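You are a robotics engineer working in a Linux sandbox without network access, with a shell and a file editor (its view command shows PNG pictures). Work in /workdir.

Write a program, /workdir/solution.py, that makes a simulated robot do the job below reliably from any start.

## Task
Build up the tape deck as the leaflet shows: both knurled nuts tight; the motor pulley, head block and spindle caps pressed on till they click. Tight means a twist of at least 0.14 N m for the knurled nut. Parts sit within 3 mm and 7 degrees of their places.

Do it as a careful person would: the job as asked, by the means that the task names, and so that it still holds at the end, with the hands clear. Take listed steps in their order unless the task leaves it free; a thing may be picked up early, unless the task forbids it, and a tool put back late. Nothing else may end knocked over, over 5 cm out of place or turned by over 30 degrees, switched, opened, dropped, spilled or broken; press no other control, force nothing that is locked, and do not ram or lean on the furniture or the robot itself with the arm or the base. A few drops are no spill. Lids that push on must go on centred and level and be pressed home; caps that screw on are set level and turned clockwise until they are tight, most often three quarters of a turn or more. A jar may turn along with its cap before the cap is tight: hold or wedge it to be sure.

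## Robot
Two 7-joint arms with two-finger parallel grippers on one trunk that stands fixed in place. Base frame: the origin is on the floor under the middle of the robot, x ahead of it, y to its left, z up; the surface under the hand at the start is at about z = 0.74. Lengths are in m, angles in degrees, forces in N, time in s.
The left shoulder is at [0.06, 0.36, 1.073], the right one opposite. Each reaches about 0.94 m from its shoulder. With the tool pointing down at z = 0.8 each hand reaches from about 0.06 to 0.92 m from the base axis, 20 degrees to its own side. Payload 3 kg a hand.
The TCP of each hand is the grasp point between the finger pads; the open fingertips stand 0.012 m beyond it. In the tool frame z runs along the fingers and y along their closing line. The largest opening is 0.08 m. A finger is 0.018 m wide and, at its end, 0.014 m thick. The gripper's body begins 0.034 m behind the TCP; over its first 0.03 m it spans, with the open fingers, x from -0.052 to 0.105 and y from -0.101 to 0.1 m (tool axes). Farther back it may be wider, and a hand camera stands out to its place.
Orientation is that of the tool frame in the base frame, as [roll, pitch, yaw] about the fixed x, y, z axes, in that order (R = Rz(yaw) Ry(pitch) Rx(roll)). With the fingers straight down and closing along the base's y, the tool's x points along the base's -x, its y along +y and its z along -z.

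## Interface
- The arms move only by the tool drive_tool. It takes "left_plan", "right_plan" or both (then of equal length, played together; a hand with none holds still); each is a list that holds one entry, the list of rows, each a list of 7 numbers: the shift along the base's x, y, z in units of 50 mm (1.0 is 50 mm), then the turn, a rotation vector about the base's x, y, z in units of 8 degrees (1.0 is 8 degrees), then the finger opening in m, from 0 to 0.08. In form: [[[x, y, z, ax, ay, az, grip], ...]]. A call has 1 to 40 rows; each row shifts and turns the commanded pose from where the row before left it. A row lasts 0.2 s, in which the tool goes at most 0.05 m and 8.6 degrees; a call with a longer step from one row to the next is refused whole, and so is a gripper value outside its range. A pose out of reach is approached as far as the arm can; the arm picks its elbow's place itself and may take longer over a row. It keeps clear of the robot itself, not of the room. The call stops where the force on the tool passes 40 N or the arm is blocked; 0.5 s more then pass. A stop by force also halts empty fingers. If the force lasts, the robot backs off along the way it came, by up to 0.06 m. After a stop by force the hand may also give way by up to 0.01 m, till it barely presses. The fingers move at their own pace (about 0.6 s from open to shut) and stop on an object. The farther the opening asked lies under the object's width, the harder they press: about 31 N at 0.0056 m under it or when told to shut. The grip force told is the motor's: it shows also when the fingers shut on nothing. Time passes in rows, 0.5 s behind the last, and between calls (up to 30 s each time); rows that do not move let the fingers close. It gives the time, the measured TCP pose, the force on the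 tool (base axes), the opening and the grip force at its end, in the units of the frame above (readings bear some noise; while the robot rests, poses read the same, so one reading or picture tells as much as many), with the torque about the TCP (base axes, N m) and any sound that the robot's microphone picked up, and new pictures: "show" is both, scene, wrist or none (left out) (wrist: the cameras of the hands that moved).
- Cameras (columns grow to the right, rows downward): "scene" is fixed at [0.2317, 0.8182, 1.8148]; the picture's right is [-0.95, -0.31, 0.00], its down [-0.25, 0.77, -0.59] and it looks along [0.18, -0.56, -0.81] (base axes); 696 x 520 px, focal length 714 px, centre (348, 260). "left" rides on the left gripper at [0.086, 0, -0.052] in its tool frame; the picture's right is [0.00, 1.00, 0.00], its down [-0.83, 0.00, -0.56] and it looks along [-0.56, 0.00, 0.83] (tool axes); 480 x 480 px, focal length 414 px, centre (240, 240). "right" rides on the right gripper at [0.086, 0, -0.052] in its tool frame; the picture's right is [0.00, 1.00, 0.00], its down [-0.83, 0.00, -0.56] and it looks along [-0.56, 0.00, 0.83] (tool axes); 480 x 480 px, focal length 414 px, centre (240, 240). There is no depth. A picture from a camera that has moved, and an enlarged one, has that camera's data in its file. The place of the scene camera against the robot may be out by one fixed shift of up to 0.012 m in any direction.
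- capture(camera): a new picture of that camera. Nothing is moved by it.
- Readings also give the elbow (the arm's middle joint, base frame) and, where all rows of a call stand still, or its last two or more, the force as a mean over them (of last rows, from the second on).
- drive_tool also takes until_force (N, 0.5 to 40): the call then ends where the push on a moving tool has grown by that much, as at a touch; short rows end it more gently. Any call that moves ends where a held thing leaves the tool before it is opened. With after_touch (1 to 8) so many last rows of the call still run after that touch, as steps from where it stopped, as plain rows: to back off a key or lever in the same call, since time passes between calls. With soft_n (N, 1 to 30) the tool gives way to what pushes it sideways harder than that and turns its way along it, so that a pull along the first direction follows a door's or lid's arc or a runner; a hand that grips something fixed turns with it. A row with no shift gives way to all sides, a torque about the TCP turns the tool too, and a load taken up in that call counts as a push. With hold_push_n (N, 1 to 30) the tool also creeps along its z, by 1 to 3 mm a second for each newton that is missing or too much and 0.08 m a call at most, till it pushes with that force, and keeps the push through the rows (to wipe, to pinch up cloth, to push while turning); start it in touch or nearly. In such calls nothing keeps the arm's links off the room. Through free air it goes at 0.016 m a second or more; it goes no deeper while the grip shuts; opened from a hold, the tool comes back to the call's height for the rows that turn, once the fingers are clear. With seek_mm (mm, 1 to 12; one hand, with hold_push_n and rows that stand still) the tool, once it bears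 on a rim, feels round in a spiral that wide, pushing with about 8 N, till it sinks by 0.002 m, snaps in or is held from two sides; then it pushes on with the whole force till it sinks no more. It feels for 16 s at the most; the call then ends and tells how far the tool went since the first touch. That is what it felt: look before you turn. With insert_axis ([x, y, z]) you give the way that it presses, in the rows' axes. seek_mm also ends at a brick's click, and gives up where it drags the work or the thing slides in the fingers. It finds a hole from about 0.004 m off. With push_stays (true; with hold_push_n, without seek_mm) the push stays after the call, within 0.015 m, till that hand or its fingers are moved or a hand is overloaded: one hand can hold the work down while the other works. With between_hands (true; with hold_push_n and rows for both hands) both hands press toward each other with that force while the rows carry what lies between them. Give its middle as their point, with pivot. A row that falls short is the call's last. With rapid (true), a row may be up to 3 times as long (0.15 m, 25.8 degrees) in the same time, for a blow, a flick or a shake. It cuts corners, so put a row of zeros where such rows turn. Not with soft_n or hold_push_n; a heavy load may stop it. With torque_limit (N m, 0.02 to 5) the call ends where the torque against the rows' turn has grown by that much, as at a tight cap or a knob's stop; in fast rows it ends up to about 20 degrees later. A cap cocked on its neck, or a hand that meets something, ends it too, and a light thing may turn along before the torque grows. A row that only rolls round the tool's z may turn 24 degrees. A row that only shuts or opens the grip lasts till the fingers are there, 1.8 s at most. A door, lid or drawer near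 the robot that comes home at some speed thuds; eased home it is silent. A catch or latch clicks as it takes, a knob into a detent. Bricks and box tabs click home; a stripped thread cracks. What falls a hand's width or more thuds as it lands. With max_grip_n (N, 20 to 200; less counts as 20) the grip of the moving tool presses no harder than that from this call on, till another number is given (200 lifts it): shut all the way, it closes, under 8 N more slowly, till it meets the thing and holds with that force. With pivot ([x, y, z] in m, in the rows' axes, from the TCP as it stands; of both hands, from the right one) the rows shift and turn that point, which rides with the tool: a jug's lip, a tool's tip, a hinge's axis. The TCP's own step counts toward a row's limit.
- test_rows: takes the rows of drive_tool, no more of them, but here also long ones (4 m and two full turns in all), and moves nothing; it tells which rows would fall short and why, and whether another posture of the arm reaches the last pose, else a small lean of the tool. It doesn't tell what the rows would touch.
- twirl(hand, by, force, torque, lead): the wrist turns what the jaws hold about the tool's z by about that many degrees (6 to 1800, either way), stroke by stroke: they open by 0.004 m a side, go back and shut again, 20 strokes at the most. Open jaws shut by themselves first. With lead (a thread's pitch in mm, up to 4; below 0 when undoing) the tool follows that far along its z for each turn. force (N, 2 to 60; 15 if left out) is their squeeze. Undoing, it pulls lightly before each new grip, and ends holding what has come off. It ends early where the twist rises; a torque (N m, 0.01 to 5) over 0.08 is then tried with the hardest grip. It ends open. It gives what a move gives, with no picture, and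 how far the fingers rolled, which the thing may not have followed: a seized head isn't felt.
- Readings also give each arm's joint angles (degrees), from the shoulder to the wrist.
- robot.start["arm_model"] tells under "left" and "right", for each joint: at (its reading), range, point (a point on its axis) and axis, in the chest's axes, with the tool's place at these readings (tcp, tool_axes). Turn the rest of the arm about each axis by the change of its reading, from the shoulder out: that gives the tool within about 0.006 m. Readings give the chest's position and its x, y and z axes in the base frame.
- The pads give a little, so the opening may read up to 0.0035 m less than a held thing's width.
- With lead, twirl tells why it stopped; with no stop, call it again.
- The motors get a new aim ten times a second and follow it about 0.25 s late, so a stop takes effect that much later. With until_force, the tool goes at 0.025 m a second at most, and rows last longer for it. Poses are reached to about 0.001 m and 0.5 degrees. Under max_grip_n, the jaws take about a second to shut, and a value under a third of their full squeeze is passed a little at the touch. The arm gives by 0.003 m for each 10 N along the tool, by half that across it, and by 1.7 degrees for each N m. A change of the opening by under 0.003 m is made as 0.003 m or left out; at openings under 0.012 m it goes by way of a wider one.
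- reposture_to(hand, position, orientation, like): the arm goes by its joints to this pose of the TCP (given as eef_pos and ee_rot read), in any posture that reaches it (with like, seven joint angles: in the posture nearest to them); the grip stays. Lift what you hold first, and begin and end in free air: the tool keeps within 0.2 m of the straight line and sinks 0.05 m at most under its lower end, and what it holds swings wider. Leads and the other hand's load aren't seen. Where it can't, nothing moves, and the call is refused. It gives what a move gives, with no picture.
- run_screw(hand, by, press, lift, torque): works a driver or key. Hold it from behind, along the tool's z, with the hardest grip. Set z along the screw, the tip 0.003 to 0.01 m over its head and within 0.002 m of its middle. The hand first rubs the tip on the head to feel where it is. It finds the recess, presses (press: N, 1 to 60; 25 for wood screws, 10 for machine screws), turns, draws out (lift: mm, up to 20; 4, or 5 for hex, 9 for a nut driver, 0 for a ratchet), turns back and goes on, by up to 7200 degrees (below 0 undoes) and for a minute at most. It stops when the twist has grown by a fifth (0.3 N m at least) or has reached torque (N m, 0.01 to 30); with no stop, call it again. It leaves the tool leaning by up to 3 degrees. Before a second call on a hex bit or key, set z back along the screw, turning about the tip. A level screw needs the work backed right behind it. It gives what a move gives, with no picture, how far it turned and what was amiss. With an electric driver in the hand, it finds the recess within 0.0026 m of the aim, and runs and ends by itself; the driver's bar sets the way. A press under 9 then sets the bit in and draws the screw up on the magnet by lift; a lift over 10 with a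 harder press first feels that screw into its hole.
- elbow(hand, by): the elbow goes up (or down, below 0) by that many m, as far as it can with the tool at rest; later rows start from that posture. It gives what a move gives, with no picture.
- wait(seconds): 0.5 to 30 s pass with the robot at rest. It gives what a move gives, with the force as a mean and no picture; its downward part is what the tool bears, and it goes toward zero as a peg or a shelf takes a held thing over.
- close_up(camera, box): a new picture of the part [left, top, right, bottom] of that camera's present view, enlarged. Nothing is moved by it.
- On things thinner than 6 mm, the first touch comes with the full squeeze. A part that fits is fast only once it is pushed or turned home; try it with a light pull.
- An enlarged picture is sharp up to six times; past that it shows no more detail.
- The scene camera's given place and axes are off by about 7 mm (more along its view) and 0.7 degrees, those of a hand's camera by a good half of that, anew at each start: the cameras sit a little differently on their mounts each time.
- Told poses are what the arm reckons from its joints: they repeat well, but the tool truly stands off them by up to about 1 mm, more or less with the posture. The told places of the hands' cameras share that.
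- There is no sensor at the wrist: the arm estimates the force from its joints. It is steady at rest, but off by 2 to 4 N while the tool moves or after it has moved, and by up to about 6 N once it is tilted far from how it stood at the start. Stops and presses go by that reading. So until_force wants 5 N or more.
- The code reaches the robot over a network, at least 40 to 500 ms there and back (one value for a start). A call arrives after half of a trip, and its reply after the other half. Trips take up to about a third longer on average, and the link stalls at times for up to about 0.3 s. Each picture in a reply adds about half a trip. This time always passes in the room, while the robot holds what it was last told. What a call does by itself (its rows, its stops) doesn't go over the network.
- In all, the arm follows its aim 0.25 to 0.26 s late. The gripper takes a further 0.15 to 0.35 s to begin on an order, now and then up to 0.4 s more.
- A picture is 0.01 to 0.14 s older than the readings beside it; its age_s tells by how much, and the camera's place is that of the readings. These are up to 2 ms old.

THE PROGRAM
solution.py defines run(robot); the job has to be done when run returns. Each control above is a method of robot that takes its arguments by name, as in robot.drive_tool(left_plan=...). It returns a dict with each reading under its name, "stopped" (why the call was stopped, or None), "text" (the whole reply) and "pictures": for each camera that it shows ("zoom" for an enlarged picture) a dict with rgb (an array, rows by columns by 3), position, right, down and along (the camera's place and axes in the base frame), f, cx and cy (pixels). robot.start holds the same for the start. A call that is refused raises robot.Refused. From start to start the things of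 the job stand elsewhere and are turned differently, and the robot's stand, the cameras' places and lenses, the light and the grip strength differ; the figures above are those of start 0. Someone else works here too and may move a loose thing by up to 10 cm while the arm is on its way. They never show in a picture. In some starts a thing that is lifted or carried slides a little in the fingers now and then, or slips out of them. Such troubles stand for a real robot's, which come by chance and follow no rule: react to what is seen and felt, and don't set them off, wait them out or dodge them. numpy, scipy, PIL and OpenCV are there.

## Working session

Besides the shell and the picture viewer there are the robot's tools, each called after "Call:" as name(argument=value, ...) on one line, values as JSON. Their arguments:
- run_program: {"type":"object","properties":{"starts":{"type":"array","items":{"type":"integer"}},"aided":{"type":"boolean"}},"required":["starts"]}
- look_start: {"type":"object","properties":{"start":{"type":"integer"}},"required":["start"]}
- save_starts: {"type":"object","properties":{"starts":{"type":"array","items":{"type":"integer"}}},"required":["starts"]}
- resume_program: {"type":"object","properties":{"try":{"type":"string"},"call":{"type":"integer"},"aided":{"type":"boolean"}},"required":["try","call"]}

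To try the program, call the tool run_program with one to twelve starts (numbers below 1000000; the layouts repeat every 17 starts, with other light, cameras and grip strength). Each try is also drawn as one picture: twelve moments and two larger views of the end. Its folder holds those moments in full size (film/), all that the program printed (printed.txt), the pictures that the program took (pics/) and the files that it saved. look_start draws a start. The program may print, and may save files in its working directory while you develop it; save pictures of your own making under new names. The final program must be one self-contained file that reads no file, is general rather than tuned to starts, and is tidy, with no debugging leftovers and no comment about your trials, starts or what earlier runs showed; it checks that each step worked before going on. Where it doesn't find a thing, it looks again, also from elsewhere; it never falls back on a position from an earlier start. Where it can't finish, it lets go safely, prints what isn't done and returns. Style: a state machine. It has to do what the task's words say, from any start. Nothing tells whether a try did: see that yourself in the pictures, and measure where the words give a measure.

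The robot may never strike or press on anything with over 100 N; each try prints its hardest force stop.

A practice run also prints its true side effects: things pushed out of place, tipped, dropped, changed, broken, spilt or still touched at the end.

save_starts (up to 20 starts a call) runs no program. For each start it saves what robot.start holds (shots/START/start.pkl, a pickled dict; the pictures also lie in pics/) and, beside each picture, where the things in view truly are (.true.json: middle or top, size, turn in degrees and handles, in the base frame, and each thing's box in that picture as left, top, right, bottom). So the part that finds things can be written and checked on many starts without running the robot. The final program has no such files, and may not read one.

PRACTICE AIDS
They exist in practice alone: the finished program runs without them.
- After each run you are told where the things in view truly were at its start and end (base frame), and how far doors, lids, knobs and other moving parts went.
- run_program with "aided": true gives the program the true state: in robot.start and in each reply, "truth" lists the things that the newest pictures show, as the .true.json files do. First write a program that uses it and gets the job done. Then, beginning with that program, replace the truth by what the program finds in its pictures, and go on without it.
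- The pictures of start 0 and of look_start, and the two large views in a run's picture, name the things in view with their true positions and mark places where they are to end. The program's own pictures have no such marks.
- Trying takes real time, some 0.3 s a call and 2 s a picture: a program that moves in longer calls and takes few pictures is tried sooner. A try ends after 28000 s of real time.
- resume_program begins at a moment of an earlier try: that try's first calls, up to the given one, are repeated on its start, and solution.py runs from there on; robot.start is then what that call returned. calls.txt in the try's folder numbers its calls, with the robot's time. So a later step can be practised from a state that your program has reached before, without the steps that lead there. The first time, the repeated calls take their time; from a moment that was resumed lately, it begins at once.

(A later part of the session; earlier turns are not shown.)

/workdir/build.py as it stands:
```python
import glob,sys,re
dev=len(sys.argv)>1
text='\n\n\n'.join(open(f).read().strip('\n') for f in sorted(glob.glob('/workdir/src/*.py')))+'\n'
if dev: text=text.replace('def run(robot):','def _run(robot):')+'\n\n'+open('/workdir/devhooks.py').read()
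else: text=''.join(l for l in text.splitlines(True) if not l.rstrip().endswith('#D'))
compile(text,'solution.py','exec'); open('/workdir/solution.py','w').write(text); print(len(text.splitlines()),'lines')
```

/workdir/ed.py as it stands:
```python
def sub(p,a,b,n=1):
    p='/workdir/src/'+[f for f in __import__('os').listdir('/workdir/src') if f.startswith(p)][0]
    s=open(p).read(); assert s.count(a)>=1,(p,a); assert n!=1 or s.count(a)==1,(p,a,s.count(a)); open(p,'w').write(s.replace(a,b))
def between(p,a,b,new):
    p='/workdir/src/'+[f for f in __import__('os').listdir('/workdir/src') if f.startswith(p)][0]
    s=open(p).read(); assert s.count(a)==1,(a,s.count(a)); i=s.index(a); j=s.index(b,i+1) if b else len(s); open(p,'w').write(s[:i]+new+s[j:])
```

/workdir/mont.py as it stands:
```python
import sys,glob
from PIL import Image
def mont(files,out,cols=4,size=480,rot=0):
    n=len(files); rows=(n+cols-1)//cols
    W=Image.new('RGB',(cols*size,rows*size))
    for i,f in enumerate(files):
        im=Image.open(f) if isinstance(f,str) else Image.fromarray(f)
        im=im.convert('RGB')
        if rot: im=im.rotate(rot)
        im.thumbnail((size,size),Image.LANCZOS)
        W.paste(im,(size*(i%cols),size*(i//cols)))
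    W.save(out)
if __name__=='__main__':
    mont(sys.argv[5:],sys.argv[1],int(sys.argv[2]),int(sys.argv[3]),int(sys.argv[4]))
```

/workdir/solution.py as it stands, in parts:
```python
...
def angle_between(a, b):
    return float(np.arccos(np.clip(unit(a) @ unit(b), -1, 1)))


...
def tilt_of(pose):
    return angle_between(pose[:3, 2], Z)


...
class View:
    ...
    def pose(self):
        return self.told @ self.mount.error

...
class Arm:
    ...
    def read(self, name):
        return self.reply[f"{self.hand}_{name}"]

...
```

```bash
cd /workdir && python build.py && sed -n 1,300p solution.py && awk 'length>120 {print FILENAME": "FNR": "length}' solution.py; grep -n "#D\|note(\|show(\|checkpoint\|open(\|pickle" solution.py
```

```text
2422 lines
"""Builds up the tape deck with a two-armed robot.

The hand cameras fit models of the deck and its parts to picture edges. A state machine takes
the parts in the leaflet's order: find, stand upright if need be, pick, fit on, fasten, check.
"""
from contextlib import suppress
from copy import copy
from dataclasses import dataclass, field, replace
from enum import Enum, auto
from functools import cache, cached_property, lru_cache, partial
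from itertools import islice, product

import cv2
import numpy as np
from scipy import ndimage
from scipy.spatial import Delaunay
from scipy.spatial.transform import Rotation

MM = 1e-3
DEG = np.pi / 180
X, Y, Z = np.eye(3)
HANDS = ("left", "right")


# ---------------------------------------------------------------- geometry

def unit(v):
    v = np.asarray(v, float)
    return v / np.maximum(np.linalg.norm(v, axis=-1, keepdims=True), 1e-12)


def turn(vector):
    """Rotation matrix of a rotation vector."""
    return cv2.Rodrigues(np.asarray(vector, float))[0]


def turn_vector(matrix):
    return Rotation.from_matrix(matrix).as_rotvec()


def turn_between(a, b):
    """The shortest rotation that takes direction a to direction b."""
    axis = np.cross(a, b)
    size = np.linalg.norm(axis)
    if size < 1e-9:
        axis = unit(np.cross(a, X if abs(a[0]) < 0.9 else Y))
        return np.eye(3) if a @ b > 0 else turn(axis * np.pi)
    return turn(axis / size * np.arctan2(size, a @ b))


def angle_between(a, b):
    return float(np.arccos(np.clip(unit(a) @ unit(b), -1, 1)))


def wrap(angle):
    return (angle + np.pi) % (2 * np.pi) - np.pi


def frame(rotation=None, place=(0, 0, 0)):
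    pose = np.eye(4)
    if rotation is not None:
        pose[:3, :3] = rotation
    pose[:3, 3] = place
    return pose


def invert(pose):
    return frame(pose[:3, :3].T, -pose[:3, :3].T @ pose[:3, 3])


def apply(pose, points):
    return np.asarray(points, float) @ pose[:3, :3].T + pose[:3, 3]


def shifted(pose, by):
    return frame(pose[:3, :3], pose[:3, 3] + by)


def nudged(pose, twist):
    """The pose shifted by twist[:3] and turned about its own origin by twist[3:]."""
    return frame(turn(twist[3:]) @ pose[:3, :3], pose[:3, 3] + twist[:3])


def twist_between(start, end):
    return np.r_[end[:3, 3] - start[:3, 3], turn_vector(end[:3, :3] @ start[:3, :3].T)]


def tilt_of(pose):
    return angle_between(pose[:3, 2], Z)


def yaw_of(pose):
    return float(np.arctan2(pose[1, 0], pose[0, 0]))


def spread(low, high, step):
    """Middles of equal pieces, none longer than step, between low and high."""
    count = max(1, int(np.ceil(abs(high - low) / step - 1e-9)))
    return low + (high - low) * (np.arange(count) + 0.5) / count


# ---------------------------------------------------------------- shapes

class Shape:
    """A rigid thing as its edges, its coloured skin and the solids that hide what lies behind.

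    Shapes are put together from sizes in mm and answer in m.
    """

    def __init__(self, step):
        self.step = step
        self.edges = np.zeros((0, 14))   # point, tangent, two face normals, rounding, length
        self.walls = np.zeros((0, 7))    # axis point, radius, normal (outward, upward), length
        self.skin = np.zeros((0, 6))     # point, normal
        self.colours = np.zeros(0, "U8")
        self.tubes = np.zeros((0, 6))    # x, y, outer radius, inner radius, bottom, top
        self.boxes = np.zeros((0, 6))    # low corner, high corner

    def _add_edges(self, points, tangent, first, second, length, rounding=0.0):
        rows = np.zeros((len(points), 14))
        rows[:, 0:3], rows[:, 3:6] = np.asarray(points) * MM, tangent
        rows[:, 6:9], rows[:, 9:12] = first, second
        rows[:, 12], rows[:, 13] = rounding * MM, length * MM
        self.edges = np.vstack([self.edges, rows])

    def _add_skin(self, points, normals, colour):
        rows = np.zeros((len(points), 6))
        rows[:, :3], rows[:, 3:] = np.asarray(points) * MM, normals
        self.skin = np.vstack([self.skin, rows])
        self.colours = np.r_[self.colours, [colour] * len(rows)]

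    def _around(self, radius, step, least):
        angles = spread(0, 2 * np.pi, min(step / max(radius, 1e-6), 2 * np.pi / least))
        return np.c_[np.cos(angles), np.sin(angles), np.zeros(len(angles))]

    def ring(self, middle, radius, first=(0, 1), second=(0, 1), weight=1.0):
        """A level circular edge; the two face normals are given as (outward, upward)."""
        out = self._around(radius, self.step, 14)
        self._add_edges(np.array(middle) + radius * out, np.cross(Z, out),
                        first[0] * out + first[1] * Z, second[0] * out + second[1] * Z,
                        weight * 2 * np.pi * radius / len(out))
        return self

    def line(self, start, end, first, second, rounding=0.0, weight=1.0):
        """A straight edge between two faces; a rounded one is given by its core line."""
        start, end = np.array(start, float), np.array(end, float)
        length = np.linalg.norm(end - start)
        along = spread(0, 1, self.step / length)[:, None]
        self._add_edges(start + along * (end - start), unit(end - start), first, second,
                        weight * length / len(along), rounding)
        return self

    def loop(self, corners, normal):
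        """A closed figure drawn on a face."""
        for start, end in zip(corners, corners[1:] + corners[:1]):
            self.line(start, end, normal, normal)
        return self

    def patch(self, low, high, normal, colour):
        """A flat coloured rectangle."""
        axes = [spread(a, b, 2 * self.step) for a, b in zip(low, high)]
        self._add_skin(np.stack(np.meshgrid(*axes), -1).reshape(-1, 3), normal, colour)
        return self

    def lathe(self, profile, at=(0, 0, 0), bore=0.0):
        """A round body. Its profile, (radius, height, colour onward), runs out, up and back in."""
        at = np.array(at, float)
        corners = np.array([corner[:2] for corner in profile], float)
        sides = np.diff(corners, axis=0)
        lengths = np.linalg.norm(sides, axis=1)
        normals = np.c_[sides[:, 1], -sides[:, 0]] / lengths[:, None]
        for i, (radius, height) in enumerate(corners):
            before, after = max(i - 1, 0), min(i, len(sides) - 1)
            if radius > 0:
                crowded = min(lengths[before], lengths[after]) < 1.2
                self.ring(at + height * Z, radius, normals[before], normals[after],
                          0.6 if crowded else 1.0)
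        for i, (side, length, normal) in enumerate(zip(sides, lengths, normals)):
            if normal[0] > 0.3:
                spots = corners[i] + spread(0, 1, 0.7 * self.step / length)[:, None] * side
                rows = [(*(at + h * Z) * MM, r * MM, *normal, length / len(spots) * MM)
                        for r, h in spots]
                self.walls = np.vstack([self.walls, rows])
                tube = (at[0], at[1], corners[i:i + 2, 0].min() - 0.15, bore,
                        at[2] + corners[i, 1] + 0.02, at[2] + corners[i + 1, 1] - 0.02)
                self.tubes = np.vstack([self.tubes, np.array(tube) * MM])
            if len(profile[i]) > 2 and length > 1.2:
                for radius, height in corners[i] + spread(0, 1, 2 * self.step / length)[:, None] * side:
                    out = self._around(radius, 2 * self.step, 6)
                    self._add_skin(at + radius * out + height * Z,
                                   normal[0] * out + normal[1] * Z, profile[i][2])
        return self

    def prism(self, corners, bottom, top, upright_edges=True):
        """The edges of an upright prism over anticlockwise corners."""
        corners = np.c_[np.array(corners, float), np.zeros(len(corners))]
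        ends = np.roll(corners, -1, axis=0)
        normals = unit(np.cross(ends - corners, Z))
        for i, (start, end) in enumerate(zip(corners, ends)):
            self.line(start + top * Z, end + top * Z, normals[i], Z)
            if bottom < top:
                self.line(start + bottom * Z, end + bottom * Z, normals[i], -Z)
                if upright_edges:
                    self.line(start + bottom * Z, start + top * Z, normals[i - 1], normals[i])
        return self

    def block(self, low, high, rounding=0.0, colour=None):
        """A box with sharp or rounded edges."""
        low, high = np.array(low, float), np.array(high, float)
        core, axes = np.array([low + rounding, high - rounding]), np.eye(3)
        for a, b, c in ((0, 1, 2), (1, 2, 0), (2, 0, 1)):
            for i, j in ((0, 0), (0, 1), (1, 0), (1, 1)):
                start = core[i, b] * axes[b] + core[j, c] * axes[c]
                self.line(start + core[0, a] * axes[a], start + core[1, a] * axes[a],
                          (2 * i - 1) * axes[b], (2 * j - 1) * axes[c], rounding)
            for side, face in ((-1, low), (1, high)) if colour else ():
                corners = core.copy()
                corners[:, a] = face[a]
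                self.patch(corners[0], corners[1], side * axes[a], colour)
        return self.solid(low + 0.3 * rounding, high - 0.3 * rounding)

    def solid(self, low, high):
        """A box that only hides things."""
        self.boxes = np.vstack([self.boxes, np.r_[np.array(low) + 0.1, np.array(high) - 0.1] * MM])
        return self

    def joined(self, other, offset):
        """This shape with another one set on it."""
        shape, (x, y, z) = Shape(self.step), offset
        shape.edges = np.vstack([self.edges, other.edges + np.r_[offset, np.zeros(11)]])
        shape.walls = np.vstack([self.walls, other.walls + np.r_[offset, np.zeros(4)]])
        shape.tubes = np.vstack([self.tubes, other.tubes + (x, y, 0, 0, z, z)])
        shape.boxes = np.vstack([self.boxes, other.boxes + np.r_[offset, offset]])
        return shape

    @cached_property
    def hulls(self):
        """The corners of each solid."""
        around = self._around(1, 1, 20)
        return [np.array(list(product(*box.reshape(2, 3).T))) for box in self.boxes] + [
            np.vstack([(x, y, z) + radius * around for z in (bottom, top)])
            for x, y, radius, _, bottom, top in self.tubes]

    def hides(self, points, eye):
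        """Which of the points lie behind this shape, seen from the eye."""
        rays = eye - points
        rays = np.where(np.abs(rays) < 1e-9, 1e-9, rays)
        hidden = np.zeros(len(points), bool)
        if len(self.tubes):
            x, y, outer, inner, bottom, top = self.tubes.T
            ends = (bottom - points[:, 2:]) / rays[:, 2:], (top - points[:, 2:]) / rays[:, 2:]
            near, far = np.maximum(np.minimum(*ends), 0), np.minimum(np.maximum(*ends), 1)
            dx, dy, rx, ry = points[:, :1] - x, points[:, 1:2] - y, rays[:, :1], rays[:, 1:2]
            closest = np.minimum(np.maximum(-(dx * rx + dy * ry) / (rx * rx + ry * ry), near), far)
            at_closest, at_near, at_far = (np.hypot(dx + t * rx, dy + t * ry)
                                           for t in (closest, near, far))
            hidden |= ((near < far) & (at_closest < outer)
                       & (np.maximum(at_near, at_far) > inner)).any(1)
        if len(self.boxes):
            ends = [(corner - points[:, None]) / rays[:, None]
                    for corner in (self.boxes[:, :3], self.boxes[:, 3:])]
            near, far = np.minimum(*ends).max(2), np.maximum(*ends).min(2)
            hidden |= (np.maximum(near, 0) < np.minimum(far, 1)).any(1)
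        return hidden

    def outline(self, eye):
        """Points, tangents and lengths of the edges and silhouettes that the eye sees."""
        edges = self.edges
        sight = unit(eye - edges[:, :3])
        first, second = ((sight * edges[:, k:k + 3]).sum(1) > 0.03 for k in (6, 9))
        shown = np.where(edges[:, 12] > 0, first != second, first | second)
        edges, sight = edges[shown], sight[shown]
        outward = unit(np.cross(edges[:, 3:6], sight))
        outward *= np.sign((outward * (edges[:, 6:9] + edges[:, 9:12])).sum(1))[:, None]
        rows = [np.c_[edges[:, :3] + edges[:, 12:13] * outward, edges[:, 3:6], edges[:, 13]]]
        offset = eye - self.walls[:, :3]
        radius, out, up, length = self.walls[:, 3:].T
        cosine = (radius - up * offset[:, 2] / out) / np.maximum(np.hypot(*offset[:, :2].T), 1e-9)
        for side in (-1, 1):
            angle = np.arctan2(offset[:, 1], offset[:, 0]) + side * np.arccos(np.clip(cosine, -1, 1))
            radial = np.c_[np.cos(angle), np.sin(angle), np.zeros(len(angle))]
            rows.append(np.c_[self.walls[:, :3] + radius[:, None] * radial,
                              out[:, None] * Z - up[:, None] * radial, length][np.abs(cosine) < 1])
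        rows = np.vstack(rows)
        rows = rows[~self.hides(rows[:, :3], eye)]
        return rows[:, :3], rows[:, 3:6], rows[:, 6]

    def surface(self, eye):
        """Points and colours of the skin that faces the eye."""
        facing = (unit(eye - self.skin[:, :3]) * self.skin[:, 3:]).sum(1) > 0.25
        points, colours = self.skin[facing, :3], self.colours[facing]
        shown = ~self.hides(points, eye)
        return points[shown], colours[shown]


# ---------------------------------------------------------------- the things, measured in mm

TABLE = 0.7407      # as the arms reckon it, which sag a little

# The camera on its nominal mount, in the tool frame.
```

```bash
cd /workdir && python - <<'EOF'
import ast,re,collections
src=open('solution.py').read(); t=ast.parse(src)
names=collections.Counter(re.findall(r'[A-Za-z_][A-Za-z_0-9]*',src))
defs=set()
for n in ast.walk(t):
    if isinstance(n,(ast.FunctionDef,ast.ClassDef)): defs.add(n.name)
    elif isinstance(n,ast.Name) and isinstance(n.ctx,ast.Store): defs.add(n.id)
    elif isinstance(n,ast.Attribute) and isinstance(n.ctx,ast.Store): defs.add(n.attr)
    elif isinstance(n,(ast.Import,ast.ImportFrom)):
        for a in n.names: defs.add((a.asname or a.name).split('.')[0])
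    elif isinstance(n,ast.arg): defs.add(n.arg)
print('used once:',sorted(d for d in defs if names[d]<2))
# unused locals / args per function
for f in ast.walk(t):
    if isinstance(f,ast.FunctionDef):
        st={n.id for n in ast.walk(f) if isinstance(n,ast.Name) and isinstance(n.ctx,ast.Store)}|{a.arg for a in f.args.args}
        ld={n.id for n in ast.walk(f) if isinstance(n,ast.Name) and isinstance(n.ctx,ast.Load)}
        u=st-ld-{'_','self'}
        if u: print(f.name,u)
EOF
python --version
```

```text
used once: ['LEANING', 'choose', 'inspect', 'push', 'recover', 'review', 'survey', 'tighten', 'tilt_of']
Python 3.13.15
```

```bash
cd /workdir && python - <<'EOF'
from ed import *
sub('a_','''def tilt_of(pose):
    return angle_between(pose[:3, 2], Z)


''','')
s=open('devhooks.py').read()
open('devhooks.py','w').write('def tilt_of(pose):\n    return angle_between(pose[:3, 2], Z)\n\n\n'+s)
EOF
grep -n "tilt_of" dev.py t2*.py u1[5-9].py | head; python build.py && python -c "import solution" && md5sum solution.py && cp solution.py sol_031.py && free -g | head -2 && df -h /workdir | tail -1; sed -n '/^class Job/,$p' solution.py | sed -n 1,60p
```

```text
t21.py:12:    print(L,name,on,len(vs),[(round(s.support,2),round(s.colour,2),round(s.worth*1e3),round(tilt_of(s.pose)/DEG)) for s in r],'true',round(e.support,2),round(e.colour,2),round(e.worth*1e3))
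t23.py:7:    print('   ',' '.join('%s%d(%s)'%(KIND[o['name']].name[:3] if o['name']!='head plate' else 'PL',tilt_of(o['pose'])/DEG,r(o['pose'][:3,3])) for o in labels[L]))
t26.py:9:    if tilt_of(facing(p.kind,p.pose,Z))<7*DEG: p.pose=facing(p.kind,p.pose,Z); p.pose=frame(turn_between(p.pose[:3,2],Z)@p.pose[:3,:3],p.pose[:3,3])
u18.py:8:        print('   ',g.arm.hand,'w %.1f o %.1f play %.0f lean %d yaw %d leeway %.1f'%(g.width*1e3,g.opening*1e3,g.play*1e3,np.arcsin(g.tool[2,0])/DEG,S.split_rotation(g.tool[:3,:3])[1]/DEG,lee*1e3),'mid',S.apply(g.held,job.part.kind.middle)*1e3,'FIT' if f else 'rest lean %d yaw %d tilt %d'%(np.arcsin(r.tool[2,0])/DEG,S.split_rotation(r.tool[:3,:3])[1]/DEG,S.tilt_of(r.tool@g.held)/DEG),r.tool[:3,3],'t %.1f'%(time.process_time()-t))
2418 lines
fb301d94be95ca522deb12bf14e32915  solution.py
               total        used        free      shared  buff/cache   available
Mem:               3           0           3           0           0           3
/dev/vda        252G   16G   66G  20% /
class Job:
    """The state machine. Each state is the method of its name, which returns the next state."""

    def __init__(self, robot):
        self.robot, self.bench = robot, Bench()
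        self.arms = [Arm(robot, hand) for hand in HANDS]
        self.todo = list(SEATS)
        self.stale, self.calibrated, self.reviewed = True, False, False
        self.searches = 0       # surveys since a part was last taken
        self.doubts = []
        self.begin_seat()

    def begin_seat(self):
        self.part = None        # the loose part that is meant for the seat
        self.grasp = None       # how the fingers hold it
        self.placing = None     # the hold that brings it onto the seat, once it is on its way down
        self.target = None      # the seat's pose, as the hand over it sees it
        self.proud = 0.0        # how far above the seat the part was last seen
        self.fastened = False
        self.failed, self.setbacks, self.moves, self.tries = [], 0, 0, 0
        for arm in self.arms:
            arm.dead_ends, arm.clicked = [], False

    @property
    def seat(self):
        return self.todo[0]

    def run(self, state=State.SURVEY):
        while state is not State.END:
            try:
                state = getattr(self, state.name.lower())()
            except (Setback, self.robot.Refused) as trouble:
                print(f"{state.name.lower()}: {trouble}")
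                self.setbacks += 1
                self.stale |= isinstance(trouble, Surprise)
                state = State.RECOVER if self.setbacks <= PATIENCE else State.LEAVE

    # Helpers

    def use(self, arm):
        """Gets the other arm out of the way of this one."""
        for other in self.arms:
            if other is not arm:
                other.park(self.bench.space())
        self.arm = arm
        return arm

    def planner(self):
        return Planner(self.bench, self.arms, self.part, self.seat, self.failed)

    def views_from(self, arm, tools):
        """Sharp views from those of the poses that the arm gets to."""
        self.use(arm)
        arm.grip, space, views = OPEN, self.bench.space(), []
        for tool in tools:
            if np.isfinite(arm.joints.strain(tool, space)) and arm.try_travel(tool, space):
                views.append(arm.look_sharply())
        return views
```

Call:
run_program(starts=[120,121,122,123,124,125,126,127,128,129])

```text
start 120: the program ran to its end; ended at 1522 s after 723 calls; force stops 0; side effects: none; picture: runs/031_start120/film.png
truly, at the start (base frame, m): tape deck middle [0.48, 0.136, 0.785], turned 176.0 degrees; brass flywheel middle [0.351, -0.039, 0.773], turned 63.0 degrees; idler wheel middle [0.373, -0.133, 0.76], turned -140.0 degrees; reel table middle [0.475, -0.061, 0.763], turned -89.0 degrees; guide roller middle [0.63, -0.151, 0.759], turned 71.0 degrees; reel table middle [0.611, -0.034, 0.763], turned -172.0 degrees; guide roller middle [0.653, -0.205, 0.747], turned -171.0 degrees; head plate middle [0.49, 0.415, 0.775], turned 0.0 degrees; pinch roller middle [0.626, 0.347, 0.759], turned 70.0 degrees; motor pulley middle [0.457, -0.117, 0.758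], turned 96.0 degrees; spindle cap middle [0.491, -0.134, 0.758], turned -94.0 degrees; spindle cap middle [0.538, -0.137, 0.758], turned -117.0 degrees; head block middle [0.643, 0.287, 0.758], turned -96.0 degrees; knurled nut middle [0.37, 0.321, 0.757], turned 75.0 degrees; knurled nut middle [0.322, 0.387, 0.749], turned -94.0 degrees; wheel board middle [0.495, -0.103, 0.748], turned -89.0 degrees
truly, at the end (base frame, m): tape deck middle [0.479, 0.136, 0.785], turned 176.0 degrees; brass flywheel middle [0.459, 0.177, 0.801], turned 130.0 degrees; idler wheel middle [0.457, 0.131, 0.79], turned -173.0 degrees; reel table middle [0.392, 0.089, 0.807], turned -23.0 degrees; guide roller middle [0.592, 0.132, 0.812], turned 129.0 degrees; reel table middle [0.559, 0.079, 0.807], turned 149.0 degrees; guide roller middle [0.366, 0.145, 0.812], turned -106.0 degrees; head plate middle [0.481, 0.184, 0.811], turned 176.0 degrees; pinch roller middle [0.459, 0.193, 0.812], turned 6.0 degrees; motor pulley middle [0.455, 0.105, 0.791], turned -26.0 degrees; spindle cap middle [0.392, 0.089, 0.828], turned -175.0 degrees; spindle cap middle [0.559, 0.079, 0.828], turned -59.0 degrees; head block middle [0.512, 0.173, 0.814], turned 176.0 degrees; knurled nut middle [0.568, 0.178, 0.811], turned 66.0 degrees; knurled nut middle [0.396, 0.189, 0.81], turned 170.0 degrees
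The tape deck is built up.

start 121: the program ran to its end; ended at 320 s after 238 calls; force stops 0; side effects: none; picture: runs/031_start121/film.png
truly, at the start (base frame, m): tape deck middle [0.563, 0.129, 0.785], turned 94.0 degrees; brass flywheel middle [0.489, -0.057, 0.773], turned -29.0 degrees; idler wheel middle [0.519, -0.129, 0.76], turned 98.0 degrees; reel table middle [0.62, -0.078, 0.763], turned -90.0 degrees; guide roller middle [0.617, -0.183, 0.759], turned -157.0 degrees; reel table middle [0.714, -0.114, 0.763], turned 4.0 degrees; guide roller middle [0.727, -0.201, 0.759], turned -4.0 degrees; head plate middle [0.64, 0.415, 0.775], turned 0.0 degrees; pinch roller middle [0.516, 0.357, 0.759], turned -48.0 degrees; motor pulley middle [0.75, -0.053, 0.758], turned 14.0 degrees; spindle cap middle [0.653, -0.193, 0.758], turned -135.0 degrees; spindle cap middle [0.544, -0.203, 0.758], turned 39.0 degrees; head block middle [0.693, 0.302, 0.76], turned 78.0 degrees; knurled nut middle [0.828, 0.425, 0.747], turned -146.0 degrees; knurled nut middle [0.456, 0.309, 0.747], turned -152.0 degrees; wheel board middle [0.64, -0.12, 0.748], turned -90.0 degrees
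truly, at the end (base frame, m): tape deck middle [0.563, 0.129, 0.785], turned 94.0 degrees; brass flywheel middle [0.602, 0.154, 0.801], turned 34.0 degrees; idler wheel middle [0.519, -0.129, 0.76], turned 98.0 degrees; reel table middle [0.62, -0.078, 0.763], turned -90.0 degrees; guide roller middle [0.617, -0.183, 0.759], turned -157.0 degrees; reel table middle [0.714, -0.114, 0.763], turned 4.0 degrees; guide roller middle [0.727, -0.201, 0.759], turned -4.0 degrees; head plate middle [0.64, 0.415, 0.775], turned 0.0 degrees; pinch roller middle [0.516, 0.357, 0.759], turned -48.0 degrees; motor pulley middle [0.529, 0.149, 0.791], turned -89.0 degrees; spindle cap middle [0.653, -0.193, 0.758], turned -135.0 degrees; spindle cap middle [0.544, -0.203, 0.758], turned 39.0 degrees; head block middle [0.693, 0.302, 0.76], turned 78.0 degrees; knurled nut middle [0.828, 0.425, 0.747], turned -146.0 degrees; knurled nut middle [0.456, 0.309, 0.747], turned -152.0 degrees
Not done: flywheel, idler wheel, head plate, knurled nut, knurled nut, pinch roller, head block, guide roller, guide roller, reel table, reel table, spindle cap, spindle cap

start 122: the program ran to its end; ended at 1387 s after 658 calls; force stops 0; side effects: none; picture: runs/031_start122/film.png
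truly, at the start (base frame, m): tape deck middle [0.632, -0.015, 0.785], turned -24.0 degrees; brass flywheel middle [0.51, -0.247, 0.773], turned 39.0 degrees; idler wheel middle [0.539, -0.317, 0.76], turned -92.0 degrees; reel table middle [0.6, -0.198, 0.763], turned -92.0 degrees; guide roller middle [0.705, -0.17, 0.747], turned 89.0 degrees; reel table middle [0.717, -0.236, 0.763], turned -92.0 degrees; guide roller middle [0.765, -0.29, 0.759], turned -83.0 degrees; head plate middle [0.632, 0.261, 0.775], turned -4.0 degrees; pinch roller middle [0.727, 0.205, 0.759], turned -151.0 degrees; motor pulley middle [0.699, -0.292, 0.758], turned 163.0 degrees; spindle cap middle [0.72, -0.426, 0.747], turned 119.0 degrees; spindle cap middle [0.62, -0.335, 0.758], turned -137.0 degrees; head block middle [0.521, 0.125, 0.751], turned -155.0 degrees; knurled nut middle [0.488, 0.26, 0.757], turned 58.0 degrees; knurled nut middle [0.666, 0.155, 0.757], turned -44.0 degrees; wheel board middle [0.65, -0.276, 0.748], turned -92.0 degrees
truly, at the end (base frame, m): tape deck middle [0.631, -0.016, 0.785], turned -24.0 degrees; brass flywheel middle [0.635, -0.061, 0.801], turned -23.0 degrees; idler wheel middle [0.654, -0.019, 0.79], turned -127.0 degrees; reel table middle [0.576, 0.067, 0.807], turned -65.0 degrees; guide roller middle [0.527, 0.029, 0.812], turned -94.0 degrees; reel table middle [0.73, -0.003, 0.807], turned -96.0 degrees; guide roller middle [0.733, -0.064, 0.812], turned -112.0 degrees; head plate middle [0.612, -0.06, 0.811], turned -24.0 degrees; pinch roller middle [0.629, -0.076, 0.812], turned 135.0 degrees; motor pulley middle [0.665, 0.005, 0.791], turned -82.0 degrees; spindle cap middle [0.729, -0.003, 0.828], turned 130.0 degrees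; spindle cap middle [0.576, 0.066, 0.828], turned -81.0 degrees; head block middle [0.586, -0.038, 0.814], turned -24.0 degrees; knurled nut middle [0.69, -0.095, 0.81], turned -32.0 degrees; knurled nut middle [0.533, -0.024, 0.81], turned 54.0 degrees
The tape deck is built up.

start 123: the program ran to its end; ended at 1386 s after 718 calls; force stops 0; side effects: none; picture: runs/031_start123/film.png
truly, at the start (base frame, m): tape deck middle [0.515, 0.087, 0.785], turned 25.0 degrees; brass flywheel middle [0.376, -0.096, 0.771], turned -128.0 degrees; idler wheel middle [0.393, -0.212, 0.76], turned -117.0 degrees; reel table middle [0.509, -0.15, 0.763], turned -170.0 degrees; guide roller middle [0.571, -0.196, 0.759], turned 47.0 degrees; reel table middle [0.605, -0.128, 0.763], turned -90.0 degrees; guide roller middle [0.558, -0.266, 0.747], turned 14.0 degrees; head plate middle [0.525, 0.375, 0.775], turned -1.0 degrees; pinch roller middle [0.661, 0.335, 0.759], turned -79.0 degrees; motor pulley middle [0.493, -0.205, 0.758], turned 162.0 degrees; spindle cap middle [0.662, -0.285, 0.749], turned -179.0 degrees; spindle cap middle [0.638, -0.18, 0.758], turned 122.0 degrees; head block middle [0.384, 0.333, 0.76], turned -21.0 degrees; knurled nut middle [0.596, 0.297, 0.757], turned 13.0 degrees; knurled nut middle [0.666, 0.221, 0.747], turned 28.0 degrees; deck parts board middle [0.524, 0.34, 0.751], turned -91.0 degrees
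truly, at the end (base frame, m): tape deck middle [0.514, 0.087, 0.785], turned 24.0 degrees; brass flywheel middle [0.551, 0.059, 0.801], turned 11.0 degrees; idler wheel middle [0.531, 0.102, 0.79], turned -123.0 degrees; reel table middle [0.416, 0.1, 0.807], turned 145.0 degrees; guide roller middle [0.413, 0.038, 0.812], turned 86.0 degrees; reel table middle [0.57, 0.169, 0.807], turned -136.0 degrees; head plate middle [0.534, 0.043, 0.811], turned 24.0 degrees; pinch roller middle [0.557, 0.045, 0.812], turned -94.0 degrees; motor pulley middle [0.521, 0.126, 0.791], turned -20.0 degrees; spindle cap middle [0.569, 0.169, 0.828], turned 44.0 degrees; spindle cap middle [0.416, 0.1, 0.828], turned 156.0 degrees; head block middle [0.502, 0.038, 0.814], turned 24.0 degrees; knurled nut middle [0.456, 0.008, 0.81], turned 29.0 degrees
The tape deck is built up.

start 124: the program ran to its end; ended at 1458 s after 843 calls; force stops 0; side effects: none; picture: runs/031_start124/film.png
truly, at the start (base frame, m): tape deck middle [0.575, 0.081, 0.785], turned 153.0 degrees; brass flywheel middle [0.438, -0.115, 0.773], turned 4.0 degrees; idler wheel middle [0.441, -0.176, 0.76], turned -95.0 degrees; reel table middle [0.526, -0.129, 0.763], turned -108.0 degrees; guide roller middle [0.548, -0.198, 0.759], turned -76.0 degrees; reel table middle [0.564, -0.251, 0.763], turned -85.0 degrees; guide roller middle [0.728, -0.103, 0.759], turned 3.0 degrees; head plate middle [0.565, 0.381, 0.775], turned 0.0 degrees; pinch roller middle [0.58, 0.328, 0.759], turned 155.0 degrees; motor pulley middle [0.685, -0.181, 0.758], turned 76.0 degrees; spindle cap middle [0.616, -0.181, 0.758], turned 131.0 degrees; spindle cap middle [0.579, -0.197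, 0.758], turned 77.0 degrees; head block middle [0.709, 0.371, 0.76], turned 177.0 degrees; knurled nut middle [0.495, 0.263, 0.757], turned 119.0 degrees; knurled nut middle [0.691, 0.291, 0.757], turned -67.0 degrees; wheel board middle [0.59, -0.17, 0.748], turned -90.0 degrees
truly, at the end (base frame, m): tape deck middle [0.575, 0.081, 0.785], turned 153.0 degrees; brass flywheel middle [0.574, 0.126, 0.801], turned -13.0 degrees; idler wheel middle [0.552, 0.085, 0.79], turned -141.0 degrees; reel table middle [0.625, -0.004, 0.807], turned -56.0 degrees; guide roller middle [0.476, 0.135, 0.812], turned 9.0 degrees; reel table middle [0.476, 0.073, 0.807], turned 130.0 degrees; guide roller middle [0.677, 0.032, 0.812], turned 99.0 degrees; head plate middle [0.596, 0.123, 0.811], turned 153.0 degrees; pinch roller middle [0.58, 0.141, 0.812], turned 168.0 degrees; motor pulley middle [0.541, 0.062, 0.791], turned 175.0 degrees; spindle cap middle [0.626, -0.004, 0.828], turned 152.0 degrees; spindle cap middle [0.476, 0.073, 0.828], turned 140.0 degrees; head block middle [0.621, 0.1, 0.814], turned 153.0 degrees; knurled nut middle [0.521, 0.163, 0.81], turned 117.0 degrees; knurled nut middle [0.673, 0.084, 0.81], turned -108.0 degrees
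fit: the part has slipped out of the fingers
fit: the part has slipped out of the fingers
The tape deck is built up.

start 125: the program ran to its end; ended at 1249 s after 640 calls; force stops 0; side effects: none; picture: runs/031_start125/film.png
truly, at the start (base frame, m): tape deck middle [0.511, 0.041, 0.785], turned -97.0 degrees; brass flywheel middle [0.41, -0.148, 0.773], turned -179.0 degrees; idler wheel middle [0.474, -0.262, 0.76], turned 22.0 degrees; reel table middle [0.384, -0.299, 0.763], turned 111.0 degrees; guide roller middle [0.628, -0.197, 0.759], turned 35.0 degrees; reel table middle [0.564, -0.152, 0.763], turned -117.0 degrees; guide roller middle [0.473, -0.203, 0.759], turned -172.0 degrees; head plate middle [0.476, 0.327, 0.775], turned 0.0 degrees; pinch roller middle [0.564, 0.23, 0.759], turned -122.0 degrees; motor pulley middle [0.508, -0.314, 0.748], turned -91.0 degrees; spindle cap middle [0.626, -0.145, 0.758], turned 98.0 degrees; spindle cap middle [0.608, -0.294, 0.758], turned 12.0 degrees; head block middle [0.616, 0.262, 0.76], turned -64.0 degrees; knurled nut middle [0.486, 0.223, 0.757], turned 21.0 degrees; knurled nut middle [0.433, 0.222, 0.757], turned -155.0 degrees; putty tin middle [0.57, -0.475, 0.757], turned -100.0 degrees
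truly, at the end (base frame, m): tape deck middle [0.51, 0.041, 0.785], turned -97.0 degrees; brass flywheel middle [0.468, 0.024, 0.801], turned -175.0 degrees; idler wheel middle [0.514, 0.018, 0.79], turned 56.0 degrees; reel table middle [0.553, -0.048, 0.807], turned 52.0 degrees; guide roller middle [0.494, -0.071, 0.812], turned 6.0 degrees; reel table middle [0.571, 0.118, 0.807], turned -164.0 degrees; guide roller middle [0.521, 0.154, 0.812], turned -135.0 degrees; head plate middle [0.463, 0.046, 0.811], turned -97.0 degrees; pinch roller middle [0.453, 0.026, 0.812], turned -9.0 degrees; motor pulley middle [0.54, 0.016, 0.791], turned -173.0 degrees; spindle cap middle [0.572, 0.119, 0.828], turned -8.0 degrees; spindle cap middle [0.552, -0.048, 0.828], turned 105.0 degrees; head block middle [0.476, 0.077, 0.814], turned -97.0 degrees; knurled nut middle [0.473, 0.132, 0.81], turned 93.0 degrees; knurled nut middle [0.453, -0.039, 0.81], turned 140.0 degrees; putty tin middle [0.57, -0.475, 0.757], turned -100.0 degrees
The tape deck is built up.

start 126: the program ran to its end; ended at 1568 s after 812 calls; force stops 0; side effects: none; picture: runs/031_start126/film.png
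truly, at the start (base frame, m): tape deck middle [0.557, 0.088, 0.785], turned -92.0 degrees; brass flywheel middle [0.422, -0.075, 0.771], turned -89.0 degrees; idler wheel middle [0.388, -0.244, 0.76], turned -67.0 degrees; reel table middle [0.491, -0.123, 0.763], turned -180.0 degrees; guide roller middle [0.604, -0.235, 0.759], turned -139.0 degrees; reel table middle [0.605, -0.128, 0.763], turned -90.0 degrees; guide roller middle [0.656, -0.09, 0.759], turned 33.0 degrees; head plate middle [0.54, 0.365, 0.775], turned 0.0 degrees; pinch roller middle [0.65, 0.313, 0.759], turned 170.0 degrees; motor pulley middle [0.559, -0.141, 0.758], turned -113.0 degrees; spindle cap middle [0.681, -0.208, 0.758], turned 124.0 degrees; spindle cap middle [0.632, -0.179, 0.758], turned 154.0 degrees; head block middle [0.386, 0.358, 0.76], turned 135.0 degrees; knurled nut middle [0.625, 0.273, 0.757], turned -117.0 degrees; knurled nut middle [0.663, 0.246, 0.757], turned -123.0 degrees; deck parts board middle [0.54, 0.33, 0.751], turned -90.0 degrees
truly, at the end (base frame, m): tape deck middle [0.556, 0.088, 0.785], turned -92.0 degrees; brass flywheel middle [0.515, 0.067, 0.801], turned -125.0 degrees; idler wheel middle [0.561, 0.065, 0.79], turned -11.0 degrees; reel table middle [0.605, 0.002, 0.807], turned -162.0 degrees; guide roller middle [0.548, -0.026, 0.812], turned 178.0 degrees; reel table middle [0.611, 0.169, 0.807], turned -18.0 degrees; guide roller middle [0.557, 0.201, 0.812], turned 25.0 degrees; head plate middle [0.508, 0.09, 0.811], turned -92.0 degrees; pinch roller middle [0.499, 0.068, 0.812], turned -62.0 degrees; motor pulley middle [0.587, 0.064, 0.791], turned -40.0 degrees; spindle cap middle [0.605, 0.002, 0.828], turned 143.0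 degrees; spindle cap middle [0.611, 0.17, 0.828], turned -178.0 degrees; head block middle [0.518, 0.121, 0.814], turned -92.0 degrees; knurled nut middle [0.511, 0.175, 0.81], turned 11.0 degrees; knurled nut middle [0.505, 0.003, 0.81], turned -22.0 degrees
pick: the part has slipped out of the fingers
fit: the part has slipped out of the fingers
The tape deck is built up.

start 127: the program ran to its end; ended at 1354 s after 635 calls; force stops 0; side effects: none; picture: runs/031_start127/film.png
truly, at the start (base frame, m): tape deck middle [0.592, 0.103, 0.785], turned -172.0 degrees; brass flywheel middle [0.646, -0.119, 0.773], turned 42.0 degrees; idler wheel middle [0.429, -0.193, 0.758], turned 51.0 degrees; reel table middle [0.563, -0.056, 0.763], turned 83.0 degrees; guide roller middle [0.739, -0.167, 0.759], turned -159.0 degrees; reel table middle [0.623, -0.202, 0.763], turned -68.0 degrees; guide roller middle [0.726, -0.041, 0.759], turned -31.0 degrees; head plate middle [0.589, 0.406, 0.775], turned -6.0 degrees; pinch roller middle [0.546, 0.298, 0.759], turned -163.0 degrees; motor pulley middle [0.492, -0.213, 0.752], turned -94.0 degrees; spindle cap middle [0.445, -0.132, 0.758], turned 135.0 degrees; spindle cap middle [0.571, -0.127, 0.758], turned -169.0 degrees; head block middle [0.561, 0.352, 0.76], turned -24.0 degrees; knurled nut middle [0.445, 0.348, 0.757], turned -153.0 degrees; knurled nut middle [0.466, 0.432, 0.757], turned -126.0 degrees; wheel board middle [0.59, -0.12, 0.748], turned -90.0 degrees
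truly, at the end (base frame, m): tape deck middle [0.592, 0.103, 0.785], turned -172.0 degrees; brass flywheel middle [0.565, 0.14, 0.801], turned -20.0 degrees; idler wheel middle [0.571, 0.094, 0.79], turned 157.0 degrees; guide roller middle [0.48, 0.09, 0.812], turned -46.0 degrees; reel table middle [0.516, 0.039, 0.807], turned -6.0 degrees; guide roller middle [0.703, 0.122, 0.812], turned 118.0 degrees; head plate middle [0.586, 0.151, 0.811], turned -172.0 degrees; pinch roller middle [0.563, 0.155, 0.812], turned -150.0 degrees; motor pulley middle [0.574, 0.068, 0.791], turned 174.0 degrees; spindle cap middle [0.516, 0.04, 0.828], turned 162.0 degrees; head block middle [0.618, 0.146, 0.814], turned -172.0 degrees; knurled nut middle [0.67, 0.163, 0.81], turned 175.0 degrees; knurled nut middle [0.5, 0.139, 0.81], turned -169.0 degrees
pick: the pinch roller has moved
The tape deck is built up.

start 128: the program ran to its end; ended at 1614 s after 878 calls; force stops 0; side effects: none; picture: runs/031_start128/film.png
truly, at the start (base frame, m): tape deck middle [0.61, 0.18, 0.785], turned -90.0 degrees; brass flywheel middle [0.437, -0.046, 0.773], turned -143.0 degrees; idler wheel middle [0.45, -0.146, 0.76], turned -68.0 degrees; reel table middle [0.572, -0.153, 0.763], turned -175.0 degrees; guide roller middle [0.732, -0.081, 0.759], turned -63.0 degrees; reel table middle [0.685, 0.006, 0.763], turned -115.0 degrees; guide roller middle [0.605, -0.082, 0.759], turned -137.0 degrees; head plate middle [0.59, 0.465, 0.775], turned 0.0 degrees; pinch roller middle [0.65, 0.534, 0.75], turned 4.0 degrees; motor pulley middle [0.511, -0.06, 0.758], turned 139.0 degrees; spindle cap middle [0.793, -0.146, 0.747], turned -71.0 degrees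; spindle cap middle [0.508, -0.124, 0.758], turned 32.0 degrees; head block middle [0.52, 0.323, 0.751], turned 3.0 degrees; knurled nut middle [0.439, 0.381, 0.757], turned -87.0 degrees; knurled nut middle [0.525, 0.416, 0.757], turned 126.0 degrees; wheel board middle [0.59, -0.07, 0.748], turned -90.0 degrees
truly, at the end (base frame, m): tape deck middle [0.609, 0.18, 0.785], turned -90.0 degrees; brass flywheel middle [0.569, 0.158, 0.801], turned -82.0 degrees; idler wheel middle [0.615, 0.158, 0.79], turned -26.0 degrees; reel table middle [0.661, 0.096, 0.807], turned 172.0 degrees; guide roller middle [0.606, 0.067, 0.812], turned -4.0 degrees; reel table middle [0.661, 0.264, 0.807], turned -96.0 degrees; guide roller middle [0.606, 0.293, 0.812], turned 168.0 degrees; head plate middle [0.561, 0.18, 0.811], turned -90.0 degrees; pinch roller middle [0.553, 0.158, 0.812], turned -20.0 degrees; motor pulley middle [0.641, 0.158, 0.791], turned 40.0 degrees; spindle cap middle [0.661, 0.096, 0.828], turned -41.0 degrees; spindle cap middle [0.661, 0.264, 0.828], turned -128.0 degrees; head block middle [0.57, 0.212, 0.814], turned -89.0 degrees; knurled nut middle [0.561, 0.094, 0.81], turned 8.0 degrees; knurled nut middle [0.561, 0.266, 0.81], turned 23.0 degrees
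fit: the part has slipped out of the fingers
The tape deck is built up.

start 129: the program ran to its end; ended at 1536 s after 828 calls; force stops 0; side effects: none; picture: runs/031_start129/film.png
truly, at the start (base frame, m): tape deck middle [0.45, -0.013, 0.785], turned 35.0 degrees; brass flywheel middle [0.324, -0.211, 0.773], turned -119.0 degrees; idler wheel middle [0.278, -0.296, 0.757], turned -173.0 degrees; reel table middle [0.42, -0.228, 0.763], turned -90.0 degrees; guide roller middle [0.381, -0.292, 0.759], turned -148.0 degrees; reel table middle [0.396, -0.361, 0.762], turned -53.0 degrees; guide roller middle [0.515, -0.243, 0.759], turned -179.0 degrees; head plate middle [0.44, 0.265, 0.775], turned 0.0 degrees; pinch roller middle [0.385, 0.207, 0.759], turned -10.0 degrees; motor pulley middle [0.559, -0.158, 0.748], turned 128.0 degrees; spindle cap middle [0.303, -0.398, 0.747], turned 80.0 degrees; spindle cap middle [0.608, -0.35, 0.747], turned 82.0 degrees; head block middle [0.575, 0.23, 0.76], turned 64.0 degrees; knurled nut middle [0.435, 0.202, 0.757], turned -134.0 degrees; knurled nut middle [0.389, 0.167, 0.757], turned -169.0 degrees; tape deck leaflet middle [0.756, -0.02, 0.873], turned -97.0 degrees
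truly, at the end (base frame, m): tape deck middle [0.449, -0.013, 0.785], turned 35.0 degrees; brass flywheel middle [0.49, -0.033, 0.801], turned -25.0 degrees; idler wheel middle [0.464, 0.005, 0.79], turned -140.0 degrees; reel table middle [0.351, -0.018, 0.807], turned -109.0 degrees; guide roller middle [0.358, -0.08, 0.812], turned 159.0 degrees; reel table middle [0.488, 0.078, 0.807], turned 90.0 degrees; guide roller middle [0.544, 0.05, 0.812], turned 174.0 degrees; head plate middle [0.477, -0.052, 0.811], turned 35.0 degrees; pinch roller middle [0.499, -0.046, 0.812], turned 30.0 degrees; motor pulley middle [0.449, 0.026, 0.791], turned 131.0 degrees; spindle cap middle [0.351, -0.018, 0.828], turned -40.0 degrees; spindle cap middle [0.489, 0.078, 0.828], turned -142.0 degrees; head block middle [0.445, -0.063, 0.814], turned 35.0 degrees; knurled nut middle [0.547, -0.003, 0.81], turned -44.0 degrees; knurled nut middle [0.406, -0.101, 0.81], turned 74.0 degrees; putty tin middle [0.52, -0.525, 0.757], turned -100.0 degrees
set_down: the left arm finds no way
fit: the part has slipped out of the fingers
The tape deck is built up.
```

```bash
cd /workdir && tail -62 runs/031_start121/calls.txt | cut -c1-200; ls runs/031_start121 runs/031_start121/pics | tail -30
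```

```text
177 233.8 s reposture_to
178 234.8 s drive_tool
179 235.0 s close_up
180 236.2 s drive_tool
181 239.9 s drive_tool
182 240.1 s close_up
183 241.8 s drive_tool
184 243.7 s drive_tool
185 244.0 s test_rows
186 247.9 s drive_tool
187 249.0 s drive_tool
188 249.2 s close_up
189 250.0 s capture
190 251.3 s drive_tool
191 251.5 s capture
192 256.5 s drive_tool
193 257.9 s drive_tool
194 259.8 s drive_tool
195 259.9 s capture
196 260.3 s close_up
197 261.9 s drive_tool
198 262.9 s drive_tool
199 263.1 s capture
200 265.5 s drive_tool
201 267.4 s drive_tool
202 269.2 s drive_tool
203 271.1 s drive_tool
204 272.4 s drive_tool
205 273.9 s drive_tool
206 275.7 s drive_tool
207 277.1 s drive_tool
208 277.2 s capture
209 277.6 s close_up
210 279.1 s drive_tool
211 280.6 s drive_tool
212 280.8 s capture
213 282.8 s drive_tool
214 284.7 s drive_tool
215 286.6 s drive_tool
216 288.5 s drive_tool
217 289.8 s drive_tool
218 291.2 s drive_tool
219 293.1 s drive_tool
220 294.6 s drive_tool
221 294.8 s capture
222 295.2 s close_up
223 296.7 s drive_tool
224 298.2 s drive_tool
225 298.4 s capture
226 300.8 s drive_tool
227 302.8 s drive_tool
228 304.7 s drive_tool
229 306.6 s drive_tool
230 307.9 s drive_tool
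231 309.4 s drive_tool
232 311.5 s drive_tool
233 312.8 s drive_tool
234 313.0 s capture
235 313.3 s close_up
236 313.9 s test_rows
237 317.5 s drive_tool
238 319.5 s reposture_to
209_zoom.json
209_zoom.png
216_zoom.json
216_zoom.png
217_left.json
217_left.png
219_left.json
219_left.png
223_left.json
223_left.png
224_zoom.json
224_zoom.png
228_left.json
228_left.png
238_left.json
238_left.png
239_zoom.json
239_zoom.png
242_left.json
242_left.png
252_left.json
252_left.png
253_zoom.json
253_zoom.png
256_left.json
256_left.png
266_left.json
266_left.png
267_zoom.json
267_zoom.png
```

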